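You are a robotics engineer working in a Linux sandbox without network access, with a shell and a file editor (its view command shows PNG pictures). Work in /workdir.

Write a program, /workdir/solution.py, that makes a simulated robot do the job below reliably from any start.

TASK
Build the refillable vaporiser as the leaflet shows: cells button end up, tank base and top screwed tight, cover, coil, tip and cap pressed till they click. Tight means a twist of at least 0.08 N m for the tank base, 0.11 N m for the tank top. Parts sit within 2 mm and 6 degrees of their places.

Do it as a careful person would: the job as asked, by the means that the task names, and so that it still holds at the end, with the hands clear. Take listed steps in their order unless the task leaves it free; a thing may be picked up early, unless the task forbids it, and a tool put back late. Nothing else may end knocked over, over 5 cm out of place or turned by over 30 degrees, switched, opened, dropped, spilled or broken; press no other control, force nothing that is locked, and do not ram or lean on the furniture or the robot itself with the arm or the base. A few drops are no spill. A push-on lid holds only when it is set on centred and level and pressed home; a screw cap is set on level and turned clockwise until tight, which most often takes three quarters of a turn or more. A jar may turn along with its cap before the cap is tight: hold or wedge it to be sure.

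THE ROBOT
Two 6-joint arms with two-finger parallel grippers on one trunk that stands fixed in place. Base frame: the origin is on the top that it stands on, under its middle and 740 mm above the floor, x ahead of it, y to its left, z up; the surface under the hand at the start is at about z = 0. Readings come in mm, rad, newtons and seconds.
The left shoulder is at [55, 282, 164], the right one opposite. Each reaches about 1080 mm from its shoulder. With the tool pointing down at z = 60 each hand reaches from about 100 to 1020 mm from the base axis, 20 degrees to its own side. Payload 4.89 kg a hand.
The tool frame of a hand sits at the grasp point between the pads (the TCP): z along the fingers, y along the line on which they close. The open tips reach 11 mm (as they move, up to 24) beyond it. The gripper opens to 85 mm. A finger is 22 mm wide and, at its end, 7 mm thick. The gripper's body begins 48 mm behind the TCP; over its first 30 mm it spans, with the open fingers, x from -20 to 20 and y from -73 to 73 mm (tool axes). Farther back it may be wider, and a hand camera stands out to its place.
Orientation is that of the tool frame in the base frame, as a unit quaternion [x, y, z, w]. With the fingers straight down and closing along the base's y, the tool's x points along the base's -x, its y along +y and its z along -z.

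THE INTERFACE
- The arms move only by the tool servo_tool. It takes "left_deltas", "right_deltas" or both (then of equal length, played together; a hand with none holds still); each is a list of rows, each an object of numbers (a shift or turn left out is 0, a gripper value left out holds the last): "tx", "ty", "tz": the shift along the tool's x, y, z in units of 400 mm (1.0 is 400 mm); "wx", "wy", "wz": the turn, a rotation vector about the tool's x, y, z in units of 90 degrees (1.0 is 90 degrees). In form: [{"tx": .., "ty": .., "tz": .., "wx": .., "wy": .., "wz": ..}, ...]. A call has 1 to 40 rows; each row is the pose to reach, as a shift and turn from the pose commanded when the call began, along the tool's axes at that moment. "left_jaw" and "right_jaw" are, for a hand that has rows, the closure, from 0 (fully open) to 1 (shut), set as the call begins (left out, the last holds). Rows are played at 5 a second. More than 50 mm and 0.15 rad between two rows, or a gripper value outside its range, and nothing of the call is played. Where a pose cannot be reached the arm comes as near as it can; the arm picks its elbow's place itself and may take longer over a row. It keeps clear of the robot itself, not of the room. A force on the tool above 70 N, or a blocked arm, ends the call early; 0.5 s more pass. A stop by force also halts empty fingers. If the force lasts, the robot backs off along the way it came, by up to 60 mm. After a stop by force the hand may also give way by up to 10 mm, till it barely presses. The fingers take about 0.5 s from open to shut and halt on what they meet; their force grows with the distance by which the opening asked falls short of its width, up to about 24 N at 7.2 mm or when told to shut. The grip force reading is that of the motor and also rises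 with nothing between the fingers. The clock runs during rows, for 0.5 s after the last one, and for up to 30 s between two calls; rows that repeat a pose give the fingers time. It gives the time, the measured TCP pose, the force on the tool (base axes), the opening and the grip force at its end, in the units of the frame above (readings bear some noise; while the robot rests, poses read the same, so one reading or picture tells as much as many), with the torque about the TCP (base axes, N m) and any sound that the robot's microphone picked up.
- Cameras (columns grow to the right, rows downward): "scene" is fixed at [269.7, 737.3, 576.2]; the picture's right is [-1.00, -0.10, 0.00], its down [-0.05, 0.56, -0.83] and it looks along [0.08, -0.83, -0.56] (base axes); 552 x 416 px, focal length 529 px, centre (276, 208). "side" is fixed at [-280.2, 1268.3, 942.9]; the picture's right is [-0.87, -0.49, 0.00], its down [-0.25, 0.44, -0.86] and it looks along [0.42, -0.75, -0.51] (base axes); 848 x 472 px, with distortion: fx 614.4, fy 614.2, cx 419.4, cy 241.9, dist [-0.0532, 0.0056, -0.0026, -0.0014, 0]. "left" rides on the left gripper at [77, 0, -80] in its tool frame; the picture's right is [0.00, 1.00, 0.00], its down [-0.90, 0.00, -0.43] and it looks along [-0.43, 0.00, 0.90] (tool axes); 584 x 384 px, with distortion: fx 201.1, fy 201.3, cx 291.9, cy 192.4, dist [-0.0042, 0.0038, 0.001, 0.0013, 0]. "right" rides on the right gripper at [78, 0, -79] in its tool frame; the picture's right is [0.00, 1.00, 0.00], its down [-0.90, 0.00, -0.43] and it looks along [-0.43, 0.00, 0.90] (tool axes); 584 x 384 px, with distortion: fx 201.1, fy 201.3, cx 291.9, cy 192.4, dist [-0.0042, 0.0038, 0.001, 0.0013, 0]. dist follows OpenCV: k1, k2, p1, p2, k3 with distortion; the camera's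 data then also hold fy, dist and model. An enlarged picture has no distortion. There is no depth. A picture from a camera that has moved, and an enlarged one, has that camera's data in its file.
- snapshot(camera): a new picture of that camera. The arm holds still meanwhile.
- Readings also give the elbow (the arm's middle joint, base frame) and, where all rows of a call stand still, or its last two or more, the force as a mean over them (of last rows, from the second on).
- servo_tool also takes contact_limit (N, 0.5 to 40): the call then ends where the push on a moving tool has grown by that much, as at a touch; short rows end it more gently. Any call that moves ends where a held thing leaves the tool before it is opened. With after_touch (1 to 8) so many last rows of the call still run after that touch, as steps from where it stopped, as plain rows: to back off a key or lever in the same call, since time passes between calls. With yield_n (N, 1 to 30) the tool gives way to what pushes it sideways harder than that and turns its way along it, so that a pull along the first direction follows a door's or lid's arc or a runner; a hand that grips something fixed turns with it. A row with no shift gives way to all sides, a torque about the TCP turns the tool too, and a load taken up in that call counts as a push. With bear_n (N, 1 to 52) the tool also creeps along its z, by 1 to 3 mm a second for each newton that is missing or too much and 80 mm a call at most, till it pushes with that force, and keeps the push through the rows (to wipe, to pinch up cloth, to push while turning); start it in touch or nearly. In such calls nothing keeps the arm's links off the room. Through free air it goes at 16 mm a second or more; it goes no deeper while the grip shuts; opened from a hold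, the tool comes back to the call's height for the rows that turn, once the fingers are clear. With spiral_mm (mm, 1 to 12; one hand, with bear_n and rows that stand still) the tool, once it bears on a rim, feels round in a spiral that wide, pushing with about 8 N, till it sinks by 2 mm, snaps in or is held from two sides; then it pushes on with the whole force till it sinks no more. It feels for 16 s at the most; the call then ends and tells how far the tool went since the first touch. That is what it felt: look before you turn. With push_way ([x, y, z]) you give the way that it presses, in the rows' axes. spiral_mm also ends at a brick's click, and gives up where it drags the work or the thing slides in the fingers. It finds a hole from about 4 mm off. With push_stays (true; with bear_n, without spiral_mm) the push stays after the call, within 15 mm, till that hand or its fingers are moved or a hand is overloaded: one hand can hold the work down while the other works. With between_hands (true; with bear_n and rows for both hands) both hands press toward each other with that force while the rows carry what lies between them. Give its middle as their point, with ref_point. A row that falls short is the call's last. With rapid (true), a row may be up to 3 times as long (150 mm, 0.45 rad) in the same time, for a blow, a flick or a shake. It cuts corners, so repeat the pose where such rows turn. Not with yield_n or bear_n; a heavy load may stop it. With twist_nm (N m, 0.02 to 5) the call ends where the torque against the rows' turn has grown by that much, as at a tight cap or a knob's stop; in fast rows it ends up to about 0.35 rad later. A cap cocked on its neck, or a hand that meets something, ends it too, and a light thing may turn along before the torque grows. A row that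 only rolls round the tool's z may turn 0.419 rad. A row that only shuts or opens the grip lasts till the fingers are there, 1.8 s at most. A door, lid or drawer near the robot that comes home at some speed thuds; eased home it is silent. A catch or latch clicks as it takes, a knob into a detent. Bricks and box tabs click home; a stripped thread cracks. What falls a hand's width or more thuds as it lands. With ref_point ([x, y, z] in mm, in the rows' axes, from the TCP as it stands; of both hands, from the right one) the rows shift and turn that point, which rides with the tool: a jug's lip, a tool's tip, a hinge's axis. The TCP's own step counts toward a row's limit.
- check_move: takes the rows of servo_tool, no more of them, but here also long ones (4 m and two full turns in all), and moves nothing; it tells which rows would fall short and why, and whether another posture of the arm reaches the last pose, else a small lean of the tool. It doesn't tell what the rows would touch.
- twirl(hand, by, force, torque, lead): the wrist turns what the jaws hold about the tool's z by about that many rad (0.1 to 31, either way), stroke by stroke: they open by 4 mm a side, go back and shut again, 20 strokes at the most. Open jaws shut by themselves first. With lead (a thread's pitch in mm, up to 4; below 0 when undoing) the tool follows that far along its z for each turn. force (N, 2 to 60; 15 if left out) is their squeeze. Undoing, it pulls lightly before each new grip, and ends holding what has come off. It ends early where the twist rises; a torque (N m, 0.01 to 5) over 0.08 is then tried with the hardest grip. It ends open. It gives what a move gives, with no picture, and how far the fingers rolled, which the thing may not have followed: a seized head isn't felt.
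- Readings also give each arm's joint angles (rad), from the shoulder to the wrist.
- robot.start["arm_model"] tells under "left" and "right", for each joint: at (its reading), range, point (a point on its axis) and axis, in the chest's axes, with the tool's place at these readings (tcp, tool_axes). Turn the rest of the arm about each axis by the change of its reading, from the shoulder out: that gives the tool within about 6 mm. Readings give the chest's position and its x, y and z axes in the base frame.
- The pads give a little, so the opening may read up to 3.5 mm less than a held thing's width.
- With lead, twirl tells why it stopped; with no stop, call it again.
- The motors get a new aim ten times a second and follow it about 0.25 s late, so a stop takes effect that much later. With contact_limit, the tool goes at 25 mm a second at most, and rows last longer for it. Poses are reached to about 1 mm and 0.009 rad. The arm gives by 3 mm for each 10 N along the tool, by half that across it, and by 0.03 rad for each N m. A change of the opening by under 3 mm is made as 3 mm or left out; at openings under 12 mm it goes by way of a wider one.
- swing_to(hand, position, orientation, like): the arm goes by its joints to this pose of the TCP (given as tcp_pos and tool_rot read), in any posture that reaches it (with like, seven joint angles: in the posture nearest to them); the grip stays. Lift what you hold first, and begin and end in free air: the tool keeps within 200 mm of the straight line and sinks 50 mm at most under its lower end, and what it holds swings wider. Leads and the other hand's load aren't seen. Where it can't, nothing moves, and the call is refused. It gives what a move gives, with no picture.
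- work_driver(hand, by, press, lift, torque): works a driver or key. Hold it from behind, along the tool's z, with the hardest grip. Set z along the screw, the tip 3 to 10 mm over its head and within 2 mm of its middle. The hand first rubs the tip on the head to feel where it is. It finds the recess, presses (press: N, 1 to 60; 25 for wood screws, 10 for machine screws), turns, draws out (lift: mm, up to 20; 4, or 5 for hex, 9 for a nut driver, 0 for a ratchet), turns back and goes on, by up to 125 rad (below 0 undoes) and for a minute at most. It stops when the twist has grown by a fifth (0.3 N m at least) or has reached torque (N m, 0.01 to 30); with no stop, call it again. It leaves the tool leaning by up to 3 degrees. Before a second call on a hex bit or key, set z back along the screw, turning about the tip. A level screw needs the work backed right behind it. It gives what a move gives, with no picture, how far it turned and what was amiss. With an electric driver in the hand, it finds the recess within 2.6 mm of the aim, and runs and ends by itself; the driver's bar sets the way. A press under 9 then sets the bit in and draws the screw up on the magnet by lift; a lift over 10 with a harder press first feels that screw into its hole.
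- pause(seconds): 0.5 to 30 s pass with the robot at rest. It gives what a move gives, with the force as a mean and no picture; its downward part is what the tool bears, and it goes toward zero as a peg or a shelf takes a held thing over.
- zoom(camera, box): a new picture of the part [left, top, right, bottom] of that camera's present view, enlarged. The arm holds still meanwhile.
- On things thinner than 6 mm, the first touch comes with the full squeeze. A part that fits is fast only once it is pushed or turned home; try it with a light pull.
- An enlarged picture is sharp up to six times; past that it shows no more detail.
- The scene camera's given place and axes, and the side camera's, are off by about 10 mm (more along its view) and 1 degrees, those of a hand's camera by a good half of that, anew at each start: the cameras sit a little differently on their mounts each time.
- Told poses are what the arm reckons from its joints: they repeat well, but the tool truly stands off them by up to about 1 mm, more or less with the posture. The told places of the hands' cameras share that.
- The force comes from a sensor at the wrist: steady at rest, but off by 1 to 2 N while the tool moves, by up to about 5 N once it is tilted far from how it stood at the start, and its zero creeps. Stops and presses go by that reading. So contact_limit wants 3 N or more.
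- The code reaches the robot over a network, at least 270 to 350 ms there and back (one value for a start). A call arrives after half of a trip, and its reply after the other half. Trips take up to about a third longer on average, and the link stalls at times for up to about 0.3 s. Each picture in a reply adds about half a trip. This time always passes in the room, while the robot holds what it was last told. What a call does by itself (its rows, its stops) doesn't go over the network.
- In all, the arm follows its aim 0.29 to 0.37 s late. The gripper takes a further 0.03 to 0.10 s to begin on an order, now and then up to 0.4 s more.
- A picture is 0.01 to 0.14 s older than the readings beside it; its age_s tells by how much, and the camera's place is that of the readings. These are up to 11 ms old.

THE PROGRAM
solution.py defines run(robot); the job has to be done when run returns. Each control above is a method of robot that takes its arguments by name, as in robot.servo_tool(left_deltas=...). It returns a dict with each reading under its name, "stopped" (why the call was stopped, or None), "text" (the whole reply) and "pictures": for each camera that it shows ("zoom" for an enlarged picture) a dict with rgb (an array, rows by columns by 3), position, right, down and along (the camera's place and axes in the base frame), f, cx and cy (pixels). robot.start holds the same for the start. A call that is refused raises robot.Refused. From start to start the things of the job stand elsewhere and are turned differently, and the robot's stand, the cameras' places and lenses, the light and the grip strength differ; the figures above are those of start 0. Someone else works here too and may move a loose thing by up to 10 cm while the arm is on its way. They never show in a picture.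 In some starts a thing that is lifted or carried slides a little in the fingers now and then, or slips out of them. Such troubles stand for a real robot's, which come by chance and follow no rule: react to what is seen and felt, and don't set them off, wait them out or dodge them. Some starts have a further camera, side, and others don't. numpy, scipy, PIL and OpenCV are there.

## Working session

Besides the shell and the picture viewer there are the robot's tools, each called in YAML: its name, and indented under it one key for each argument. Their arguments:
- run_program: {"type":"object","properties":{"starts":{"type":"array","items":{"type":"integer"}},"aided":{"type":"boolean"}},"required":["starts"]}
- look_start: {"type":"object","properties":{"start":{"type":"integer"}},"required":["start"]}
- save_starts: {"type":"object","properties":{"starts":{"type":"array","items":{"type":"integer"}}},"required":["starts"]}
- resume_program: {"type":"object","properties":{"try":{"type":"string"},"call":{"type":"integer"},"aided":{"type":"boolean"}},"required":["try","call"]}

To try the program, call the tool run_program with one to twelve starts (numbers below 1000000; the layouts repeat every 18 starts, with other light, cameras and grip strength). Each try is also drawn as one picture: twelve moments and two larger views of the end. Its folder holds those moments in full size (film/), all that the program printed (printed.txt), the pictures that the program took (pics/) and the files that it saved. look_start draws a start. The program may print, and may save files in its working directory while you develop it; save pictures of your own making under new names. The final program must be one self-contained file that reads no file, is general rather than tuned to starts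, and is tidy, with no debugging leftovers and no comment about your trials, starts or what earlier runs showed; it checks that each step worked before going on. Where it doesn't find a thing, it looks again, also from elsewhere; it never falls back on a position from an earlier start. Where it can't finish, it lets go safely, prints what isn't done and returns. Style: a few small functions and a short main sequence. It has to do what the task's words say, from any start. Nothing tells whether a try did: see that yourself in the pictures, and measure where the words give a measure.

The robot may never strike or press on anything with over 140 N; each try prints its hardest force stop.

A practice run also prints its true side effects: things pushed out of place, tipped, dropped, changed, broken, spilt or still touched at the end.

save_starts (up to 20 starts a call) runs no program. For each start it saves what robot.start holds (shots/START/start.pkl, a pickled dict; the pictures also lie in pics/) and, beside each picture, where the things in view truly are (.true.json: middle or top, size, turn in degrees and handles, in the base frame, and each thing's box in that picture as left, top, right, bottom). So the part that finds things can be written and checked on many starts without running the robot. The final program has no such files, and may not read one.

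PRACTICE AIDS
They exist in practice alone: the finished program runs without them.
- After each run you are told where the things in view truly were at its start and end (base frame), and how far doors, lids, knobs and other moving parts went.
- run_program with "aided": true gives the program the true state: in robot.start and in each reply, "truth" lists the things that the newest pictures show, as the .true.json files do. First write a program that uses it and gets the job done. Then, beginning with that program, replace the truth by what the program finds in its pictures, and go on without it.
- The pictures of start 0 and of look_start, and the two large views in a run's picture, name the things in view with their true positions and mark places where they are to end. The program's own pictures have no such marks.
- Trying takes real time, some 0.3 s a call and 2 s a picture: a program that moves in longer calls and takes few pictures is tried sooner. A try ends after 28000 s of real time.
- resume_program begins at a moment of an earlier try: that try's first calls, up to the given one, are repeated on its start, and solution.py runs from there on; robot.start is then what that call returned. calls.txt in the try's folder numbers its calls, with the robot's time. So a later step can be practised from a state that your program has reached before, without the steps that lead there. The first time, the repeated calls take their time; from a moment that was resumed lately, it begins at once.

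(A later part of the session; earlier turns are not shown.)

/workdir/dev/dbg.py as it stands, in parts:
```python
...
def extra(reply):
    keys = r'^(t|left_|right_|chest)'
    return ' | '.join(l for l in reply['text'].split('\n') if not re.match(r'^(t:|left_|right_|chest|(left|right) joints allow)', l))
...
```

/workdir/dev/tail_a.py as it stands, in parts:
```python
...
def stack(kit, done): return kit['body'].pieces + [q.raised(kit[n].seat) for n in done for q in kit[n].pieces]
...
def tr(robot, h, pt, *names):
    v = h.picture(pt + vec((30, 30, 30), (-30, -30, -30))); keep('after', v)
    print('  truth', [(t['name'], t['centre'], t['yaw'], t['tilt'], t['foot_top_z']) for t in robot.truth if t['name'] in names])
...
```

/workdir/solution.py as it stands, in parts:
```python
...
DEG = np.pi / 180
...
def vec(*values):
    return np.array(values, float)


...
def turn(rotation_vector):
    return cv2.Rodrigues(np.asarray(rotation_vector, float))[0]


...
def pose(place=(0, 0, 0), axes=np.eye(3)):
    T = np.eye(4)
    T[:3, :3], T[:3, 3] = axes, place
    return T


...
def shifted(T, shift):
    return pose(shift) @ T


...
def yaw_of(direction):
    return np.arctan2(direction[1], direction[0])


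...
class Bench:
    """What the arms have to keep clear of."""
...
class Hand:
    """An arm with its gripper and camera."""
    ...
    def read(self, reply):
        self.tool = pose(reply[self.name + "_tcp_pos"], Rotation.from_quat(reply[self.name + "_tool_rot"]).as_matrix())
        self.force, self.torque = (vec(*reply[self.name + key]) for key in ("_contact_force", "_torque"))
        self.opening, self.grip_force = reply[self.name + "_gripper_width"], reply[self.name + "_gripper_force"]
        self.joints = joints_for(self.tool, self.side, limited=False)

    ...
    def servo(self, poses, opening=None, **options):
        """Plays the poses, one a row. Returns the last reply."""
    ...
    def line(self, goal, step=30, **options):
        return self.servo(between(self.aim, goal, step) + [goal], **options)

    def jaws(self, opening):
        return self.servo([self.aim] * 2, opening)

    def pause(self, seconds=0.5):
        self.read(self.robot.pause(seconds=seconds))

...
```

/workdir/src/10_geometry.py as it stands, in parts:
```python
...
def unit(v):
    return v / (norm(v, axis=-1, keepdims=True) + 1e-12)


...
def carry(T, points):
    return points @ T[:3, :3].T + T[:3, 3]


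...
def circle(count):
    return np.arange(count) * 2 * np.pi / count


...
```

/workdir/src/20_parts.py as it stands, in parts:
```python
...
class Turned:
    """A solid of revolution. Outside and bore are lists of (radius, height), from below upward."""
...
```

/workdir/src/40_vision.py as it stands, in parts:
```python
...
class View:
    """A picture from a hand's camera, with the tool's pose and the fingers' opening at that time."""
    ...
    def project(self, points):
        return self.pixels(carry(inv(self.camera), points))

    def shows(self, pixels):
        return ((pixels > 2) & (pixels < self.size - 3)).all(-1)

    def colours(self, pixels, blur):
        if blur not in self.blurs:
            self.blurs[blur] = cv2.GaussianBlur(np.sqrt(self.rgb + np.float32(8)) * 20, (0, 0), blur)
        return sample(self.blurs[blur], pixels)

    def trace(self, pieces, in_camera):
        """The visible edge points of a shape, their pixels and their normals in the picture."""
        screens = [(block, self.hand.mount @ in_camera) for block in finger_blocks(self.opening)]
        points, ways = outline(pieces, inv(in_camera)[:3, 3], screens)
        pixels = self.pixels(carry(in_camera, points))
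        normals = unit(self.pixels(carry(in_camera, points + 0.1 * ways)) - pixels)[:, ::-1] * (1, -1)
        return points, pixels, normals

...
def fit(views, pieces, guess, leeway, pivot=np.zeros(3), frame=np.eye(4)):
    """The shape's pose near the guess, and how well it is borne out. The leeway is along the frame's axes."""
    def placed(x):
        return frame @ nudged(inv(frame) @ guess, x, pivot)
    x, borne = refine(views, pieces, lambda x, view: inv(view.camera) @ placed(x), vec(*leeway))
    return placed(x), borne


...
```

resume_program:
  try: "007_start2"
  call: 106
  aided: true

```text
start 2: the program ran to its end; ended at 181 s after 10 calls; force stops 0; side effects: w tank base is still touched; picture: runs/008_start2/film.png
truly, at the start (base frame, mm): vaporiser body middle [256.0, 112.0, 38.0], turned -58.0 degrees; battery cell middle [272.0, 200.0, 33.0], turned 115.0 degrees; battery cell middle [408.0, 95.0, 33.0], turned -95.0 degrees; air ring middle [334.0, -79.0, 17.0], turned -90.0 degrees; seal ring middle [334.0, -131.0, 16.0], turned -90.0 degrees; tank tube middle [470.0, 67.0, 13.0], turned -39.0 degrees; cell cover middle [447.0, -12.0, 8.0], turned 94.0 degrees; tank base middle [353.0, -220.0, 15.0], turned -71.0 degrees; heating coil middle [300.0, 27.0, 6.0], turned -60.0 degrees; tank top middle [574.0, -209.0, 12.0], turned -86.0 degrees; drip tip middle [364.0, 141.0, 8.0], turned -123.0 degrees; dust cap middle [274.0, -237.0, 7.0], turned 28.0 degrees; leaflet middle [614.0, 41.0, 133.0], turned -89.0 degrees; dosing plunger middle [384.0, 406.0, 63.0], turned -90.0 degrees; dosing plunger middle [384.0, 450.0, 63.0], turned -90.0 degrees; dosing plunger middle [384.0, 494.0, 63.0], turned -90.0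 degrees
truly, at the end (base frame, mm): vaporiser body middle [258.0, 112.0, 38.0], turned -60.0 degrees; battery cell middle [244.0, 136.0, 39.0], turned 117.0 degrees; battery cell middle [256.0, 116.0, 39.0], turned -96.0 degrees; air ring middle [334.0, -79.0, 17.0], turned -90.0 degrees; seal ring middle [334.0, -131.0, 16.0], turned -90.0 degrees; tank tube middle [470.0, 67.0, 13.0], turned -39.0 degrees; cell cover middle [250.0, 126.0, 68.0], turned 120.0 degrees; tank base middle [271.0, 90.0, 89.0], turned 153.0 degrees; heating coil middle [300.0, 27.0, 6.0], turned -60.0 degrees; tank top middle [574.0, -209.0, 12.0], turned -86.0 degrees; drip tip middle [364.0, 141.0, 8.0], turned -123.0 degrees; dust cap middle [274.0, -237.0, 7.0], turned 28.0 degrees; dosing plunger middle [384.0, 406.0, 63.0], turned -90.0 degrees; leaflet middle [614.0, 41.0, 133.0], turned -89.0 degrees; thumb nut middle [294.0, 415.0, 9.0], turned -90.0 degrees; dosing plunger middle [384.0, 450.0, 63.0], turned -90.0 degrees
tool_rot: [0.0, 1.0, 0.0, 0.0]
right_contact_force: [0.0, -0.1, -0.3]
right_mean force: [-0.09, -0.1, -0.38]
right_torque: [0.04, -0.01, -0.02]
right_gripper_width: 85.3
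right_gripper_force: 0.0
right_joint angles: [0.0, -0.251, 0.0, 1.45, 1.199, 1.571, -0.002]
right_elbow: [-45.8, -413.0, 576.1]
left joints allow a turn about the tool's z of: [2.618, -3.316]
chest position: [0.1, 0.1, 163.9]
chest axes: [[1.0, 0.0, 0.0], [0.0, 1.0, 0.0], [0.0, 0.0, 1.0]]
   #3 t172.8 l servo6 {'bear_n': 10, 'twist_nm': 0.2} p [270.7, 90.0, 106.3] F [0.2, 2.9, 8.2] T [0.06, 0.02, 0.03] w 29.6 43.8 
roll -0.9599728708808879 yaw -0.042426449584063594
  truth [('vaporiser body', [258.0, 112.0, 38.0], -59.0, 1, [0.0, 76.0]), ('tank base', [270.0, 90.0, 90.0], -104.0, 1, [74.0, 105.0])]
   #5 t175.5 l servo6 {'bear_n': 10, 'twist_nm': 0.2} p [270.9, 90.0, 106.2] F [2.3, -0.3, 10.3] T [0.34, 0.26, 0.03] w 29.6 43.9 
roll -1.5616944630065994 yaw -0.6443943644735268
  truth [('vaporiser body', [258.0, 112.0, 38.0], -60.0, 1, [0.0, 76.0]), ('tank base', [271.0, 90.0, 90.0], -138.0, 1, [74.0, 105.0])]
   #7 t178.1 l servo6 {'bear_n': 10, 'twist_nm': 0.2} p [271.6, 90.1, 105.7] F [2.0, -0.1, 10.3] T [0.29, 0.16, 0.03] w 29.6 44.8 
roll -2.1588755369171073 yaw -1.241482950577978
  truth [('vaporiser body', [258.0, 112.0, 38.0], -60.0, 0, [0.0, 76.0]), ('tank base', [271.0, 90.0, 90.0], -173.0, 0, [74.0, 105.0])]
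   #9 t180.6 l servo6 {'bear_n': 10, 'twist_nm': 0.2} p [271.4, 90.1, 105.6] F [1.3, 0.6, 9.7] T [0.04, -0.13, 0.04] w 29.6 44.3 
roll -2.753441714162925 yaw -1.837609818795104
  truth [('vaporiser body', [258.0, 112.0, 38.0], -60.0, 0, [0.0, 76.0]), ('tank base', [271.0, 90.0, 89.0], 153.0, 0, [74.0, 105.0])]
t: 180.6
left_tcp_pos: [271.4, 90.1, 105.6]
left_tool_rot: [0.991, -0.133, 0.003, -0.001]
left_contact_force: [1.3, 0.6, 9.7]
left_torque: [0.04, -0.13, 0.04]
left_gripper_width: 29.6
left_gripper_force: 44.3
left_joint angles: [0.654, -0.101, 0.0, 2.33, 2.234, 1.574, -2.754]
left_elbow: [22.0, 441.0, 587.1]
right_tcp_pos: [419.7, -286.2, 475.7]
right_tool_rot: [0.0, 1.0, 0.0, 0.0]
right_contact_force: [0.0, -0.1, -0.6]
right_torque: [0.04, -0.01, -0.01]
right_gripper_width: 85.3
right_gripper_force: 0.0
right_joint angles: [0.0, -0.251, 0.0, 1.45, 1.199, 1.571, -0.002]
right_elbow: [-45.8, -413.0, 576.1]
left joints allow a turn about the tool's z of: [0.175, -5.76]
chest position: [0.1, 0.1, 163.9]
chest axes: [[1.0, 0.0, 0.0001], [0.0, 1.0, 0.0], [-0.0001, 0.0, 1.0]]
```

```bash
cd /workdir && cat > dev/x2.py <<'EOF'
MOUNT_L = np.array([[-0.00863278441908728, -0.9010968478056021, -0.43353194335363715, 73.76897002875317], [0.9999407044966815, -0.004901110770323684, -0.009724536179024718, 2.727346003607795], [0.00663796082044082, -0.4335901866832606, 0.901085727047167, -77.2404063479533], [0.0, 0.0, 0.0, 1.0]])
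def spin(h, by, step=.1, **o):
    n = int(abs(by) / step + .5)
    return h.servo([h.aim @ pose((0, 0, 0), turn(Z * by * k / n)) for k in range(1, n + 1)], **o)
def go(robot):
    bench = Bench(); L, R = Hand(robot, 'left', bench), Hand(robot, 'right', bench); L.other, R.other = R, L
    h = L; h.mount = MOUNT_L
    pt = vec(270, 90.5, 76)
    h.jaws(38); h.pause(1); spin(h, -5.4, .4); h.jaws(20)
    tr(robot, h, pt, 'tank base', 'vaporiser body')
    for i in range(9):
        r = spin(h, .6, bear_n=10, twist_nm=.2); print('roll', h.joints[5], 'yaw', yaw_of(h.tool[:3, 1]))
        if i % 2: tr(robot, h, pt, 'tank base', 'vaporiser body')
        if r['stopped']: return
    h.jaws(38); h.pause(1); spin(h, -5.4, .4); h.jaws(20)
    tr(robot, h, pt, 'tank base', 'vaporiser body')
    for i in range(9):
        r = spin(h, .6, bear_n=10, twist_nm=.2); print('roll', h.joints[5], 'yaw', yaw_of(h.tool[:3, 1]))
        tr(robot, h, pt, 'tank base', 'vaporiser body')
        if r['stopped']: return
EOF
cat src/*.py dev/dbg.py dev/tail_a.py dev/x2.py > solution.py
```

```text
(no output)
```

resume_program:
  try: "008_start2"
  call: 116
  aided: true

```text
start 2: the program ran to its end; ended at 224 s after 25 calls; force stops 0; side effects: w body is still touched; w cover is still touched; w tank base is still touched; picture: runs/009_start2/film.png
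truly, at the start (base frame, mm): vaporiser body middle [256.0, 112.0, 38.0], turned -58.0 degrees; battery cell middle [272.0, 200.0, 33.0], turned 115.0 degrees; battery cell middle [408.0, 95.0, 33.0], turned -95.0 degrees; air ring middle [334.0, -79.0, 17.0], turned -90.0 degrees; seal ring middle [334.0, -131.0, 16.0], turned -90.0 degrees; tank tube middle [470.0, 67.0, 13.0], turned -39.0 degrees; cell cover middle [447.0, -12.0, 8.0], turned 94.0 degrees; tank base middle [353.0, -220.0, 15.0], turned -71.0 degrees; heating coil middle [300.0, 27.0, 6.0], turned -60.0 degrees; tank top middle [574.0, -209.0, 12.0], turned -86.0 degrees; drip tip middle [364.0, 141.0, 8.0], turned -123.0 degrees; dust cap middle [274.0, -237.0, 7.0], turned 28.0 degrees; leaflet middle [614.0, 41.0, 133.0], turned -89.0 degrees; dosing plunger middle [384.0, 406.0, 63.0], turned -90.0 degrees; dosing plunger middle [384.0, 450.0, 63.0], turned -90.0 degrees; dosing plunger middle [384.0, 494.0, 63.0], turned -90.0 degrees
truly, at the end (base frame, mm): vaporiser body middle [249.0, 107.0, 38.0], turned -34.0 degrees; air ring middle [334.0, -79.0, 17.0], turned -90.0 degrees; seal ring middle [334.0, -131.0, 16.0], turned -90.0 degrees; tank tube middle [470.0, 67.0, 13.0], turned -39.0 degrees; cell cover middle [235.0, 116.0, 68.0], turned 146.0 degrees; tank base middle [270.0, 93.0, 89.0], turned -145.0 degrees; heating coil middle [300.0, 27.0, 6.0], turned -60.0 degrees; tank top middle [574.0, -209.0, 12.0], turned -86.0 degrees; drip tip middle [364.0, 141.0, 8.0], turned -123.0 degrees; dust cap middle [274.0, -237.0, 7.0], turned 28.0 degrees; dosing plunger middle [384.0, 406.0, 63.0], turned -90.0 degrees; thumb nut middle [294.0, 415.0, 9.0], turned -90.0 degrees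; leaflet middle [614.0, 41.0, 133.0], turned -89.0 degrees; dosing plunger middle [384.0, 450.0, 63.0], turned -90.0 degrees; dosing plunger middle [384.0, 494.0, 63.0], turned -90.0 degrees

   #10 t199.3 l servo6 {'bear_n': 10, 'twist_nm': 0.2} p [271.2, 89.5, 100.8] F [1.7, -0.1, 9.9] T [-0.13, 0.02, 0.03] w 30.0 35.9 
roll 0.2411913609082196 yaw 1.1579641953449618
  truth [('vaporiser body', [258.0, 112.0, 38.0], -61.0, 0, [0.0, 76.0]), ('tank base', [271.0, 90.0, 89.0], 16.0, 0, [74.0, 104.0])]
   #12 t201.9 l servo6 {'bear_n': 10, 'twist_nm': 0.2} p [270.9, 89.2, 100.7] F [1.0, 0.0, 9.9] T [-0.06, -0.03, 0.03] w 30.0 35.9 
roll -0.35975347720457235 yaw 0.5558299618871441
   #13 t204.0 l servo6 {'bear_n': 10, 'twist_nm': 0.2} p [270.8, 89.2, 100.5] F [-1.2, -2.1, 7.9] T [0.0, -0.07, 0.03] w 30.0 36.1 
roll -0.9568847146258906 yaw -0.03959978425889551
  truth [('vaporiser body', [258.0, 112.0, 38.0], -61.0, 0, [0.0, 76.0]), ('tank base', [271.0, 90.0, 89.0], -53.0, 0, [74.0, 104.0])]
   #15 t206.6 l servo6 {'bear_n': 10, 'twist_nm': 0.2} p [270.5, 89.7, 100.6] F [-1.0, -1.7, 7.6] T [0.06, 0.02, 0.04] w 30.0 36.1 
roll -1.5596849882983888 yaw -0.6390156624215171
   #16 t208.7 l servo6 {'bear_n': 10, 'twist_nm': 0.2} p [270.3, 89.9, 100.5] F [-1.0, -1.5, 10.6] T [0.11, 0.08, 0.03] w 30.0 35.3 
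roll -2.159624809756827 yaw -1.241155570689407
  truth [('vaporiser body', [258.0, 112.0, 38.0], -61.0, 0, [0.0, 76.0]), ('tank base', [271.0, 90.0, 89.0], -121.0, 0, [73.0, 104.0])]
   #18 t211.2 l servo6 {'bear_n': 10, 'twist_nm': 0.2} p [270.4, 90.1, 100.4] F [-2.1, 2.5, 11.2] T [0.02, 0.05, 0.03] w 30.0 35.5 
roll -2.75800957154201 yaw -1.839600174771917
   #19 t213.2 l servo2 {'left_jaw': 0.553} p [270.3, 90.2, 100.4] F [-0.1, 0.2, -0.3] T [-0.03, 0.02, 0.01] w 38.4 0.0 
   #20 t215.0 l pause0 {'seconds': 1} p [270.3, 90.2, 100.4] F [0.0, 0.1, -0.4] T [-0.03, 0.02, 0.01] w 38.4 0.1 
   #21 t219.3 l servo14  p [270.8, 89.5, 98.6] F [0.3, -2.4, 5.8] T [-0.02, -0.01, 0.02] w 38.9 0.3 
   #22 t220.8 l servo2 {'left_jaw': 0.765} p [269.7, 89.8, 99.7] F [-3.1, -0.9, 9.2] T [0.03, 0.01, 0.01] w 30.0 40.0 
  truth [('vaporiser body', [246.0, 104.0, 38.0], -29.0, 0, [0.0, 76.0]), ('tank base', [269.0, 92.0, 89.0], -124.0, 0, [73.0, 104.0])]
   #24 t223.6 l servo6 {'bear_n': 10, 'twist_nm': 0.2} p [270.2, 90.9, 99.5] F [-0.1, 0.7, 0.8] T [-0.05, 0.0, -0.02] w 30.0 39.4 stopped in row 6 (left hand): the torque grew by the amount asked; the commanded pose is now the measured one
roll 2.2710076877984404 yaw -3.093511395277714
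  truth [('vaporiser body', [249.0, 107.0, 38.0], -34.0, 0, [0.0, 76.0]), ('tank base', [270.0, 93.0, 89.0], -145.0, 0, [73.0, 104.0])]
```

```bash
cd /workdir && cat > dev/x2.py <<'EOF'
MOUNT_L = np.array([[-0.00863278441908728, -0.9010968478056021, -0.43353194335363715, 73.76897002875317], [0.9999407044966815, -0.004901110770323684, -0.009724536179024718, 2.727346003607795], [0.00663796082044082, -0.4335901866832606, 0.901085727047167, -77.2404063479533], [0.0, 0.0, 0.0, 1.0]])
def spin(h, by, step=.1, **o):
    n = int(abs(by) / step + .5)
    return h.servo([h.aim @ pose((0, 0, 0), turn(Z * by * k / n)) for k in range(1, n + 1)], **o)
def go(robot):
    bench = Bench(); L, R = Hand(robot, 'left', bench), Hand(robot, 'right', bench); L.other, R.other = R, L
    h = L; h.mount = MOUNT_L
    pt = vec(270, 90.5, 76)
    h.aim = shifted(h.tool, -2.9 * Z); h.line(h.tool)
    h.jaws(38); spin(h, -2.7, .4)
    tr(robot, h, pt, 'tank base', 'vaporiser body')
    for i in range(5):
        r = robot.twirl(hand='left', by=6.28, force=24, torque=.12, lead=.8); h.read(r); h.aim = h.tool; print(extra(r))
        tr(robot, h, pt, 'tank base', 'vaporiser body')
EOF
cat src/*.py dev/dbg.py dev/tail_a.py dev/x2.py > solution.py
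```

```text
(no output)
```

resume_program:
  try: "008_start2"
  call: 116
  aided: true

```text
start 2: the program ran to its end; ended at 314 s after 14 calls; force stops 0; side effects: none; picture: runs/010_start2/film.png
truly, at the start (base frame, mm): vaporiser body middle [256.0, 112.0, 38.0], turned -58.0 degrees; battery cell middle [272.0, 200.0, 33.0], turned 115.0 degrees; battery cell middle [408.0, 95.0, 33.0], turned -95.0 degrees; air ring middle [334.0, -79.0, 17.0], turned -90.0 degrees; seal ring middle [334.0, -131.0, 16.0], turned -90.0 degrees; tank tube middle [470.0, 67.0, 13.0], turned -39.0 degrees; cell cover middle [447.0, -12.0, 8.0], turned 94.0 degrees; tank base middle [353.0, -220.0, 15.0], turned -71.0 degrees; heating coil middle [300.0, 27.0, 6.0], turned -60.0 degrees; tank top middle [574.0, -209.0, 12.0], turned -86.0 degrees; drip tip middle [364.0, 141.0, 8.0], turned -123.0 degrees; dust cap middle [274.0, -237.0, 7.0], turned 28.0 degrees; leaflet middle [614.0, 41.0, 133.0], turned -89.0 degrees; dosing plunger middle [384.0, 406.0, 63.0], turned -90.0 degrees; dosing plunger middle [384.0, 450.0, 63.0], turned -90.0 degrees; dosing plunger middle [384.0, 494.0, 63.0], turned -90.0 degrees
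truly, at the end (base frame, mm): vaporiser body middle [281.0, 68.0, 38.0], turned 110.0 degrees; air ring middle [334.0, -79.0, 17.0], turned -90.0 degrees; seal ring middle [334.0, -131.0, 16.0], turned -90.0 degrees; tank tube middle [470.0, 67.0, 13.0], turned -39.0 degrees; cell cover middle [287.0, 52.0, 68.0], turned -70.0 degrees; tank base middle [273.0, 91.0, 87.0], turned 98.0 degrees; heating coil middle [282.0, 9.0, 6.0], turned -34.0 degrees; tank top middle [574.0, -209.0, 12.0], turned -86.0 degrees; drip tip middle [364.0, 141.0, 8.0], turned -123.0 degrees; dust cap middle [274.0, -237.0, 7.0], turned 28.0 degrees; dosing plunger middle [384.0, 406.0, 63.0], turned -90.0 degrees; thumb nut middle [294.0, 415.0, 9.0], turned -90.0 degrees; leaflet middle [614.0, 41.0, 133.0], turned -89.0 degrees; dosing plunger middle [384.0, 450.0, 63.0], turned -90.0 degrees; dosing plunger middle [384.0, 494.0, 63.0], turned -90.0 degrees
, 0.02] w 38.4 0.2 
   #3 t186.2 l servo7  p [270.4, 90.2, 104.3] F [-0.3, 0.5, -0.1] T [-0.07, -0.02, 0.01] w 38.4 0.1 
  truth [('vaporiser body', [258.0, 112.0, 38.0], -61.0, 0, [0.0, 76.0]), ('tank base', [270.0, 90.0, 90.0], 153.0, 0, [74.0, 105.0])]
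   #5 t216.7 l twirl0 {'hand': 'left', 'by': 6.28, 'force': 24, 'torque': 0.12, 'lead': 0.8} p [271.2, 90.4, 103.3] F [0.2, -0.3, -0.8] T [0.05, 0.05, 0.01] w 44.3 0.0 fingers rolled: 6.283 | strokes: 4
fingers rolled: 6.283 | strokes: 4
  truth [('vaporiser body', [262.0, 114.0, 38.0], -67.0, 0, [0.0, 76.0]), ('tank base', [272.0, 91.0, 89.0], 153.0, 0, [73.0, 104.0])]
   #7 t246.3 l twirl0 {'hand': 'left', 'by': 6.28, 'force': 24, 'torque': 0.12, 'lead': 0.8} p [271.1, 90.2, 102.2] F [-0.4, -0.2, -0.9] T [0.02, -0.03, 0.01] w 44.3 0.0 fingers rolled: 6.283 | strokes: 4
fingers rolled: 6.283 | strokes: 4
  truth [('vaporiser body', [265.0, 114.0, 38.0], -74.0, 0, [0.0, 76.0]), ('tank base', [272.0, 90.0, 88.0], 153.0, 0, [72.0, 103.0])]
   #9 t287.0 l twirl0 {'hand': 'left', 'by': 6.28, 'force': 24, 'torque': 0.12, 'lead': 0.8} p [272.9, 90.4, 102.3] F [-0.7, 0.0, -0.3] T [-0.01, -0.08, 0.0] w 44.3 0.1 fingers rolled: 6.144 | strokes: 5 | stopped: the twist at the wrist rose to the torque asked for
fingers rolled: 6.144 | strokes: 5 | stopped: the twist at the wrist rose to the torque asked for
  truth [('vaporiser body', [291.0, 71.0, 38.0], 134.0, 0, [0.0, 76.0]), ('tank base', [273.0, 90.0, 87.0], 128.0, 0, [72.0, 102.0])]
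   #11 t299.9 l twirl0 {'hand': 'left', 'by': 6.28, 'force': 24, 'torque': 0.12, 'lead': 0.8} p [273.0, 91.1, 102.7] F [-0.4, 0.0, -0.3] T [0.0, -0.04, 0.02] w 44.3 0.0 fingers rolled: 0.122 | strokes: 2 | stopped: the twist at the wrist rose to the torque asked for
fingers rolled: 0.122 | strokes: 2 | stopped: the twist at the wrist rose to the torque asked for
  truth [('vaporiser body', [287.0, 69.0, 38.0], 126.0, 0, [0.0, 76.0]), ('tank base', [272.0, 90.0, 87.0], 114.0, 0, [72.0, 102.0])]
   #13 t313.1 l twirl0 {'hand': 'left', 'by': 6.28, 'force': 24, 'torque': 0.12, 'lead': 0.8} p [273.7, 92.2, 102.6] F [-0.3, 0.0, -0.6] T [0.0, -0.02, 0.01] w 44.3 0.1 fingers rolled: 0.017 | strokes: 2 | stopped: the twist at the wrist rose to the torque asked for
fingers rolled: 0.017 | strokes: 2 | stopped: the twist at the wrist rose to the torque asked for
  truth [('vaporiser body', [281.0, 68.0, 38.0], 110.0, 0, [0.0, 76.0]), ('tank base', [273.0, 91.0, 87.0], 98.0, 0, [72.0, 102.0])]
```

```bash
cd /workdir && tail -15 runs/010_start2/calls.txt; cat > dev/x2.py <<'EOF'
MOUNT_L = np.array([[-0.00863278441908728, -0.9010968478056021, -0.43353194335363715, 73.76897002875317], [0.9999407044966815, -0.004901110770323684, -0.009724536179024718, 2.727346003607795], [0.00663796082044082, -0.4335901866832606, 0.901085727047167, -77.2404063479533], [0.0, 0.0, 0.0, 1.0]])
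def spin(h, by, step=.1, **o):
    n = int(abs(by) / step + .5)
    return h.servo([h.aim @ pose((0, 0, 0), turn(Z * by * k / n)) for k in range(1, n + 1)], **o)
def go(robot):
    bench = Bench(); L, R = Hand(robot, 'left', bench), Hand(robot, 'right', bench); L.other, R.other = R, L
    h = L; h.mount = MOUNT_L
    pt = vec(270, 90.5, 76)
    print(h.joints)
    h.line(shifted(h.tool, vec(.5, 0, 1.5))); spin(h, h.joints[5] - 2.7, .4); h.jaws(20)
    tr(robot, h, pt, 'tank base', 'vaporiser body')
    h.servo([h.aim] * 5, bear_n=25)
    spin(h, 2.6, .1, bear_n=25, twist_nm=.25)
    for i in range(14):
        r = spin(h, .2, .04, bear_n=25, twist_nm=.25); print('roll', h.joints[5], 'yaw', yaw_of(h.tool[:3, 1]) / DEG)
        tr(robot, h, pt, 'tank base', 'vaporiser body')
        if r['stopped']: break
EOF
cat src/*.py dev/dbg.py dev/tail_a.py dev/x2.py > solution.py
```

```text
116 180.9 s zoom
117 182.4 s servo_tool
118 183.9 s servo_tool
119 186.2 s servo_tool
120 186.5 s zoom
121 216.7 s twirl
122 217.0 s zoom
123 246.3 s twirl
124 246.6 s zoom
125 287.0 s twirl
126 287.3 s zoom
127 299.9 s twirl
128 300.1 s zoom
129 313.1 s twirl
130 313.4 s zoom
```

resume_program:
  try: "010_start2"
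  call: 124
  aided: true

```text
start 2: the program ran to its end; ended at 281 s after 24 calls; force stops 0; side effects: w body is still touched; w tank base is still touched; picture: runs/011_start2/film.png
truly, at the start (base frame, mm): vaporiser body middle [256.0, 112.0, 38.0], turned -58.0 degrees; battery cell middle [272.0, 200.0, 33.0], turned 115.0 degrees; battery cell middle [408.0, 95.0, 33.0], turned -95.0 degrees; air ring middle [334.0, -79.0, 17.0], turned -90.0 degrees; seal ring middle [334.0, -131.0, 16.0], turned -90.0 degrees; tank tube middle [470.0, 67.0, 13.0], turned -39.0 degrees; cell cover middle [447.0, -12.0, 8.0], turned 94.0 degrees; tank base middle [353.0, -220.0, 15.0], turned -71.0 degrees; heating coil middle [300.0, 27.0, 6.0], turned -60.0 degrees; tank top middle [574.0, -209.0, 12.0], turned -86.0 degrees; drip tip middle [364.0, 141.0, 8.0], turned -123.0 degrees; dust cap middle [274.0, -237.0, 7.0], turned 28.0 degrees; leaflet middle [614.0, 41.0, 133.0], turned -89.0 degrees; dosing plunger middle [384.0, 406.0, 63.0], turned -90.0 degrees; dosing plunger middle [384.0, 450.0, 63.0], turned -90.0 degrees; dosing plunger middle [384.0, 494.0, 63.0], turned -90.0 degrees
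truly, at the end (base frame, mm): vaporiser body middle [266.0, 114.0, 38.0], turned -72.0 degrees; air ring middle [334.0, -79.0, 17.0], turned -90.0 degrees; seal ring middle [334.0, -131.0, 16.0], turned -90.0 degrees; tank tube middle [470.0, 67.0, 13.0], turned -39.0 degrees; cell cover middle [261.0, 129.0, 68.0], turned 107.0 degrees; tank base middle [273.0, 90.0, 87.0], turned -84.0 degrees; heating coil middle [300.0, 27.0, 6.0], turned -60.0 degrees; tank top middle [574.0, -209.0, 12.0], turned -86.0 degrees; drip tip middle [364.0, 141.0, 8.0], turned -123.0 degrees; dust cap middle [274.0, -237.0, 7.0], turned 28.0 degrees; leaflet middle [614.0, 41.0, 133.0], turned -89.0 degrees; dosing plunger middle [384.0, 406.0, 63.0], turned -90.0 degrees; thumb nut middle [294.0, 415.0, 9.0], turned -90.0 degrees; dosing plunger middle [384.0, 450.0, 63.0], turned -90.0 degrees; dosing plunger middle [384.0, 494.0, 63.0], turned -90.0 degrees
8627998233191 yaw 34.824843177108
  truth [('vaporiser body', [266.0, 114.0, 38.0], -74.0, 0, [0.0, 76.0]), ('tank base', [273.0, 89.0, 87.0], -18.0, 0, [72.0, 102.0])]
   #11 t267.1 l servo5 {'bear_n': 25, 'twist_nm': 0.25} p [272.7, 88.5, 100.8] F [0.1, -0.6, 23.1] T [-0.09, 0.12, 0.03] w 30.0 36.2 
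roll -0.498726521094939 yaw 23.513794014605313
  truth [('vaporiser body', [266.0, 114.0, 38.0], -74.0, 0, [0.0, 76.0]), ('tank base', [273.0, 89.0, 87.0], -29.0, 0, [72.0, 102.0])]
   #13 t269.4 l servo5 {'bear_n': 25, 'twist_nm': 0.25} p [272.7, 88.5, 100.6] F [-2.8, -2.2, 23.1] T [-0.01, 0.02, 0.04] w 30.0 36.7 
roll -0.7031959086600207 yaw 11.932106170436349
  truth [('vaporiser body', [266.0, 114.0, 38.0], -74.0, 0, [0.0, 76.0]), ('tank base', [273.0, 89.0, 87.0], -41.0, 0, [72.0, 102.0])]
   #15 t271.8 l servo5 {'bear_n': 25, 'twist_nm': 0.25} p [272.5, 88.5, 100.5] F [-3.3, -1.6, 25.8] T [-0.03, 0.12, 0.04] w 30.0 36.6 
roll -0.898068025431868 yaw 0.6483822920379744
  truth [('vaporiser body', [266.0, 114.0, 38.0], -74.0, 0, [0.0, 76.0]), ('tank base', [273.0, 89.0, 87.0], -52.0, 0, [72.0, 102.0])]
   #17 t274.2 l servo5 {'bear_n': 25, 'twist_nm': 0.25} p [272.5, 88.5, 100.4] F [-3.9, -1.5, 26.0] T [-0.04, 0.08, 0.07] w 30.0 36.2 
roll -1.0999231106275305 yaw -10.874621751955535
  truth [('vaporiser body', [266.0, 114.0, 38.0], -74.0, 0, [0.0, 76.0]), ('tank base', [273.0, 89.0, 87.0], -64.0, 0, [72.0, 102.0])]
   #19 t276.5 l servo5 {'bear_n': 25, 'twist_nm': 0.25} p [272.4, 88.5, 100.4] F [-3.9, -1.8, 25.6] T [-0.02, 0.09, 0.15] w 30.0 36.8 
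roll -1.2987199934010174 yaw -22.337876918895557
  truth [('vaporiser body', [266.0, 114.0, 38.0], -74.0, 0, [0.0, 76.0]), ('tank base', [273.0, 89.0, 87.0], -75.0, 0, [72.0, 102.0])]
   #21 t278.9 l servo5 {'bear_n': 25, 'twist_nm': 0.25} p [272.0, 88.7, 99.9] F [-3.7, -1.4, 25.4] T [-0.04, 0.2, 0.25] w 30.0 36.1 
roll -1.4938386828229717 yaw -33.64360228108133
  truth [('vaporiser body', [266.0, 114.0, 38.0], -74.0, 0, [0.0, 76.0]), ('tank base', [273.0, 89.0, 87.0], -86.0, 0, [72.0, 102.0])]
   #23 t280.8 l servo5 {'bear_n': 25, 'twist_nm': 0.25} p [272.2, 88.2, 99.7] F [0.1, -0.8, 0.3] T [-0.03, -0.09, -0.08] w 29.6 36.4 stopped in row 4 (left hand): the torque grew by the amount asked; the commanded pose is now the measured one
roll -1.548160544227162 yaw -36.613823727360256
  truth [('vaporiser body', [266.0, 114.0, 38.0], -72.0, 0, [0.0, 76.0]), ('tank base', [273.0, 90.0, 87.0], -84.0, 0, [72.0, 102.0])]
```

```bash
cd /workdir && grep -c heard runs/011_start2/printed.txt; head -12 runs/011_start2/printed.txt | cut -c1-250; cat > dev/x2.py <<'EOF'
MOUNT_L = np.array([[-0.00863278441908728, -0.9010968478056021, -0.43353194335363715, 73.76897002875317], [0.9999407044966815, -0.004901110770323684, -0.009724536179024718, 2.727346003607795], [0.00663796082044082, -0.4335901866832606, 0.901085727047167, -77.2404063479533], [0.0, 0.0, 0.0, 1.0]])
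def spin(h, by, step=.1, **o):
    n = int(abs(by) / step + .5)
    return h.servo([h.aim @ pose((0, 0, 0), turn(Z * by * k / n)) for k in range(1, n + 1)], **o)
def go(robot):
    bench = Bench(); L, R = Hand(robot, 'left', bench), Hand(robot, 'right', bench); L.other, R.other = R, L
    h = L; h.mount = MOUNT_L
    pt = vec(270, 90.5, 76)
    h.servo([h.aim] * 5, bear_n=40)
    for i in range(9):
        r = spin(h, .15, .04, bear_n=40); print('yaw', yaw_of(h.tool[:3, 1]) / DEG)
        tr(robot, h, pt, 'tank base', 'vaporiser body')
EOF
cat src/*.py dev/dbg.py dev/tail_a.py dev/x2.py > solution.py
```

```text
0
[ 0.67 -0.09  2.33  2.24  1.59 -0.05]
   #1 t248.1 l servo2  p [271.1, 89.9, 104.2] F [-0.6, 0.3, -0.7] T [-0.03, -0.06, 0.01] w 44.3 0.1 
   #2 t250.4 l servo7  p [271.4, 90.0, 104.1] F [0.1, 0.0, 0.0] T [-0.01, 0.04, 0.01] w 44.3 0.2 
   #3 t251.9 l servo2 {'left_jaw': 0.765} p [271.5, 89.9, 104.3] F [1.0, -0.4, 0.8] T [-0.02, 0.0, 0.01] w 30.0 36.4 
  truth [('vaporiser body', [265.0, 114.0, 38.0], -74.0, 0, [0.0, 76.0]), ('tank base', [272.0, 90.0, 88.0], 153.0, 0, [72.0, 103.0])]
   #5 t254.2 l servo5 {'bear_n': 25} p [272.0, 89.9, 103.9] F [-4.2, 3.7, 24.8] T [0.07, 0.15, 0.03] w 30.0 37.0 
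   #6 t260.4 l servo26 {'bear_n': 25, 'twist_nm': 0.25} p [273.0, 88.8, 101.2] F [-1.1, -1.0, 22.9] T [-0.01, -0.07, 0.04] w 30.0 36.3 
   #7 t262.3 l servo5 {'bear_n': 25, 'twist_nm': 0.25} p [272.9, 88.7, 101.0] F [-0.8, 0.3, 25.3] T [-0.1, 0.05, 0.03] w 30.0 37.0 
roll -0.10478991976897566 yaw 46.06369244372686
  truth [('vaporiser body', [266.0, 114.0, 38.0], -74.0, 0, [0.0, 76.0]), ('tank base', [273.0, 89.0, 87.0], -7.0, 0, [72.0, 102.0])]
   #9 t264.7 l servo5 {'bear_n': 25, 'twist_nm': 0.25} p [272.8, 88.6, 100.7] F [-0.8, 0.1, 26.1] T [-0.06, 0.05, 0.03] w 30.0 36.1 
roll -0.3018627998233191 yaw 34.824843177108
```

resume_program:
  try: "011_start2"
  call: 148
  aided: true

```text
start 2: the program ran to its end; ended at 303 s after 19 calls; force stops 0; side effects: w body is still touched; w cover is still touched; w tank base is still touched; picture: runs/012_start2/film.png
truly, at the start (base frame, mm): vaporiser body middle [256.0, 112.0, 38.0], turned -58.0 degrees; battery cell middle [272.0, 200.0, 33.0], turned 115.0 degrees; battery cell middle [408.0, 95.0, 33.0], turned -95.0 degrees; air ring middle [334.0, -79.0, 17.0], turned -90.0 degrees; seal ring middle [334.0, -131.0, 16.0], turned -90.0 degrees; tank tube middle [470.0, 67.0, 13.0], turned -39.0 degrees; cell cover middle [447.0, -12.0, 8.0], turned 94.0 degrees; tank base middle [353.0, -220.0, 15.0], turned -71.0 degrees; heating coil middle [300.0, 27.0, 6.0], turned -60.0 degrees; tank top middle [574.0, -209.0, 12.0], turned -86.0 degrees; drip tip middle [364.0, 141.0, 8.0], turned -123.0 degrees; dust cap middle [274.0, -237.0, 7.0], turned 28.0 degrees; leaflet middle [614.0, 41.0, 133.0], turned -89.0 degrees; dosing plunger middle [384.0, 406.0, 63.0], turned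 -90.0 degrees; dosing plunger middle [384.0, 450.0, 63.0], turned -90.0 degrees; dosing plunger middle [384.0, 494.0, 63.0], turned -90.0 degrees
truly, at the end (base frame, mm): vaporiser body middle [294.0, 107.0, 38.0], turned -116.0 degrees; air ring middle [334.0, -79.0, 17.0], turned -90.0 degrees; seal ring middle [334.0, -131.0, 16.0], turned -90.0 degrees; tank tube middle [470.0, 67.0, 13.0], turned -39.0 degrees; cell cover middle [301.0, 122.0, 68.0], turned 64.0 degrees; tank base middle [283.0, 84.0, 87.0], turned -127.0 degrees; heating coil middle [300.0, 27.0, 6.0], turned -60.0 degrees; tank top middle [574.0, -209.0, 12.0], turned -86.0 degrees; drip tip middle [364.0, 141.0, 8.0], turned -123.0 degrees; dust cap middle [274.0, -237.0, 7.0], turned 28.0 degrees; leaflet middle [614.0, 41.0, 133.0], turned -89.0 degrees; dosing plunger middle [384.0, 406.0, 63.0], turned -90.0 degrees; thumb nut middle [294.0, 415.0, 9.0], turned -90.0 degrees; dosing plunger middle [384.0, 450.0, 63.0], turned -90.0 degrees; dosing plunger middle [384.0, 494.0, 63.0], turned -90.0 degrees
 41.5] T [0.19, 0.17, -0.09] w 29.6 36.6 
   #2 t284.8 l servo4 {'bear_n': 40} p [272.9, 87.9, 99.7] F [-8.1, 7.7, 38.4] T [0.13, 0.13, 0.44] w 29.6 37.0 
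yaw -44.35437287373796
  truth [('vaporiser body', [268.0, 115.0, 38.0], -76.0, 0, [0.0, 76.0]), ('tank base', [275.0, 90.0, 87.0], -88.0, 0, [72.0, 102.0])]
   #4 t287.0 l servo4 {'bear_n': 40} p [273.5, 87.8, 99.7] F [-5.3, 4.4, 39.7] T [0.19, 0.18, 0.53] w 30.0 36.5 
yaw -52.55028706270893
  truth [('vaporiser body', [272.0, 115.0, 38.0], -81.0, 0, [0.0, 76.0]), ('tank base', [276.0, 90.0, 87.0], -93.0, 0, [72.0, 102.0])]
   #6 t289.2 l servo4 {'bear_n': 40} p [272.1, 87.6, 99.5] F [-7.9, 4.1, 40.5] T [0.25, 0.27, 0.48] w 30.0 36.5 
yaw -61.3991154782384
  truth [('vaporiser body', [272.0, 115.0, 38.0], -81.0, 0, [0.0, 76.0]), ('tank base', [276.0, 90.0, 87.0], -93.0, 0, [72.0, 102.0])]
   #8 t291.4 l servo4 {'bear_n': 40} p [273.1, 88.5, 99.3] F [-5.0, 8.8, 38.3] T [0.2, -0.02, 0.48] w 29.6 36.4 
yaw -69.84897574348287
  truth [('vaporiser body', [277.0, 116.0, 38.0], -88.0, 0, [0.0, 76.0]), ('tank base', [278.0, 91.0, 87.0], -99.0, 0, [72.0, 102.0])]
   #10 t293.6 l servo4 {'bear_n': 40} p [274.1, 88.0, 99.1] F [-0.8, 4.9, 38.7] T [0.24, 0.17, 0.54] w 29.6 36.3 
yaw -78.51959205806541
  truth [('vaporiser body', [282.0, 115.0, 38.0], -94.0, 0, [0.0, 76.0]), ('tank base', [280.0, 90.0, 87.0], -105.0, 0, [72.0, 102.0])]
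   #12 t295.8 l servo4 {'bear_n': 40} p [274.9, 87.4, 99.4] F [-0.3, 3.0, 38.7] T [0.05, -0.03, 0.64] w 29.6 35.7 
yaw -87.01631129411648
  truth [('vaporiser body', [286.0, 113.0, 38.0], -100.0, 0, [0.0, 76.0]), ('tank base', [281.0, 88.0, 87.0], -112.0, 0, [72.0, 102.0])]
   #14 t297.9 l servo4 {'bear_n': 40} p [274.9, 87.1, 99.3] F [-1.1, 2.1, 39.9] T [0.34, -0.04, 0.53] w 30.0 35.3 
yaw -95.72549303577088
  truth [('vaporiser body', [289.0, 111.0, 38.0], -105.0, 0, [0.0, 76.0]), ('tank base', [282.0, 87.0, 87.0], -117.0, 0, [72.0, 102.0])]
   #16 t300.1 l servo4 {'bear_n': 40} p [274.7, 87.5, 99.4] F [-2.1, 4.5, 41.5] T [0.11, -0.13, 0.59] w 30.0 44.9 
yaw -104.00353498088234
  truth [('vaporiser body', [291.0, 110.0, 38.0], -109.0, 0, [0.0, 76.0]), ('tank base', [283.0, 86.0, 87.0], -121.0, 0, [72.0, 102.0])]
   #18 t302.3 l servo4 {'bear_n': 40} p [275.1, 87.5, 99.4] F [-0.4, 4.0, 38.7] T [-0.02, 0.03, 0.46] w 30.0 43.9 
yaw -112.95187191509277
  truth [('vaporiser body', [294.0, 107.0, 38.0], -116.0, 0, [0.0, 76.0]), ('tank base', [283.0, 84.0, 87.0], -127.0, 0, [72.0, 102.0])]
```

```bash
cd /workdir
cat > dev/lib.py <<'EOF'
import glob,pickle,sys
exec(''.join(open(f).read() for f in sorted(glob.glob('/workdir/src/*.py'))))
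np.set_printoptions(precision=2, suppress=True, linewidth=200)
class FakeHand:
    def __init__(s,d): s.tool,s.mount,s.opening,s.name=d['tool'],d['mount'],d['opening'],d['hand']
def load(run):
    P=pickle.load(open(f'/workdir/runs/{run}/pics.pkl','rb')); V={}
    for k,d in P.items():
        v=View(d,FakeHand(d)); v.items=d.get('items'); v.key=k; V[int(k.split('_')[0])]=v
    return V
def overlay(view,items,scale=2):
    im=cv2.resize(view.rgb[:,:,::-1],None,fx=scale,fy=scale,interpolation=cv2.INTER_CUBIC)
    for pieces,T in items:
        for q in view.trace(pieces,inv(view.camera)@T)[1]:
            cv2.circle(im,tuple(np.round((q+.5)*scale-.5).astype(int).tolist()),1,(255,0,255),-1)
    return im
def profile(views,T,rmax,z0,z1,res=.1):
    """edge energy of circles (r,z) about T's axis: geometric mean over views"""
    rs=np.arange(0,rmax,res); zs=np.arange(z0,z1,res); a=circle(90); out=[]
    for v in views:
        m=np.zeros((len(zs),len(rs)))
        for i,z in enumerate(zs):
            P=np.stack([rs[:,None]*np.cos(a),rs[:,None]*np.sin(a),np.full((len(rs),len(a)),z)],-1)
            px=v.project(carry(T,P)); n=unit(np.roll(px,-1,1)-np.roll(px,1,1))[...,::-1]*(1,-1)
            g=norm(v.colours(px+n*.7,1.0)-v.colours(px-n*.7,1.0),axis=-1); t=norm(v.colours(px+n[...,::-1]*(.7,-.7),1.0)-v.colours(px-n[...,::-1]*(.7,-.7),1.0),axis=-1)
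            m[i]=(np.maximum(g-2*t,0)/(g+4)*v.shows(px)).mean(1)
        out.append(m)
    m=np.mean(out,0)
    pk=(m==ndimage.maximum_filter(m,7))&(m>.08)
    L=sorted([(round(zs[i],1),round(rs[j],1),round(m[i,j],2)) for i,j in zip(*np.nonzero(pk)) if rs[j]>1.5],key=lambda t:-t[2])[:24]
    return m,sorted(L)
EOF
cat > dev/p1.py <<'EOF'
exec(open('/workdir/dev/lib.py').read())
V=load('007_start2'); vs=[V[k] for k in (18,19,20,21)]
T=V[20].items[0].copy(); T[2,3]=0
top=[Turned([(11,29.5),(10,30.5)],[(6.2,29.4),(7.3,30.5)])]
T,s=fit(vs,top,T,(3,3,1,1e-6,1e-6,1e-6)); print(T[:3,3],s); T[2,3]=0
m,L=profile(vs,T,18,-1,34)
for l in L: print([float(x) for x in l])
im=cv2.resize((255*m/m.max()).astype(np.uint8)[::-1],None,fx=2.5,fy=2.5)
cv2.imwrite('/workdir/pics/a.png',np.hstack([cv2.cvtColor(cv2.resize(im,(int(im.shape[1]*770/im.shape[0]),770)),cv2.COLOR_GRAY2BGR),overlay(V[18],[],2)]))
EOF
python3 dev/p1.py
```

```text
[ 352.85 -220.4     0.96] 0.45373985
[0.4, 13.9, 0.23]
[1.6, 15.4, 0.23]
[5.0, 14.2, 0.26]
[5.7, 15.0, 0.27]
[15.5, 12.6, 0.27]
[15.5, 14.5, 0.41]
[19.8, 6.5, 0.23]
[21.4, 11.4, 0.32]
[21.9, 12.5, 0.4]
[22.4, 12.1, 0.33]
[22.5, 11.3, 0.28]
[23.3, 13.9, 0.23]
[23.5, 12.3, 0.27]
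[25.5, 13.8, 0.23]
[26.1, 13.6, 0.23]
[28.7, 11.9, 0.23]
[28.9, 6.2, 0.27]
[29.2, 7.2, 0.26]
[29.2, 10.9, 0.25]
[30.3, 6.2, 0.55]
[30.6, 11.4, 0.5]
[31.5, 7.3, 0.52]
[31.5, 10.5, 0.54]
[32.7, 6.0, 0.23]
```

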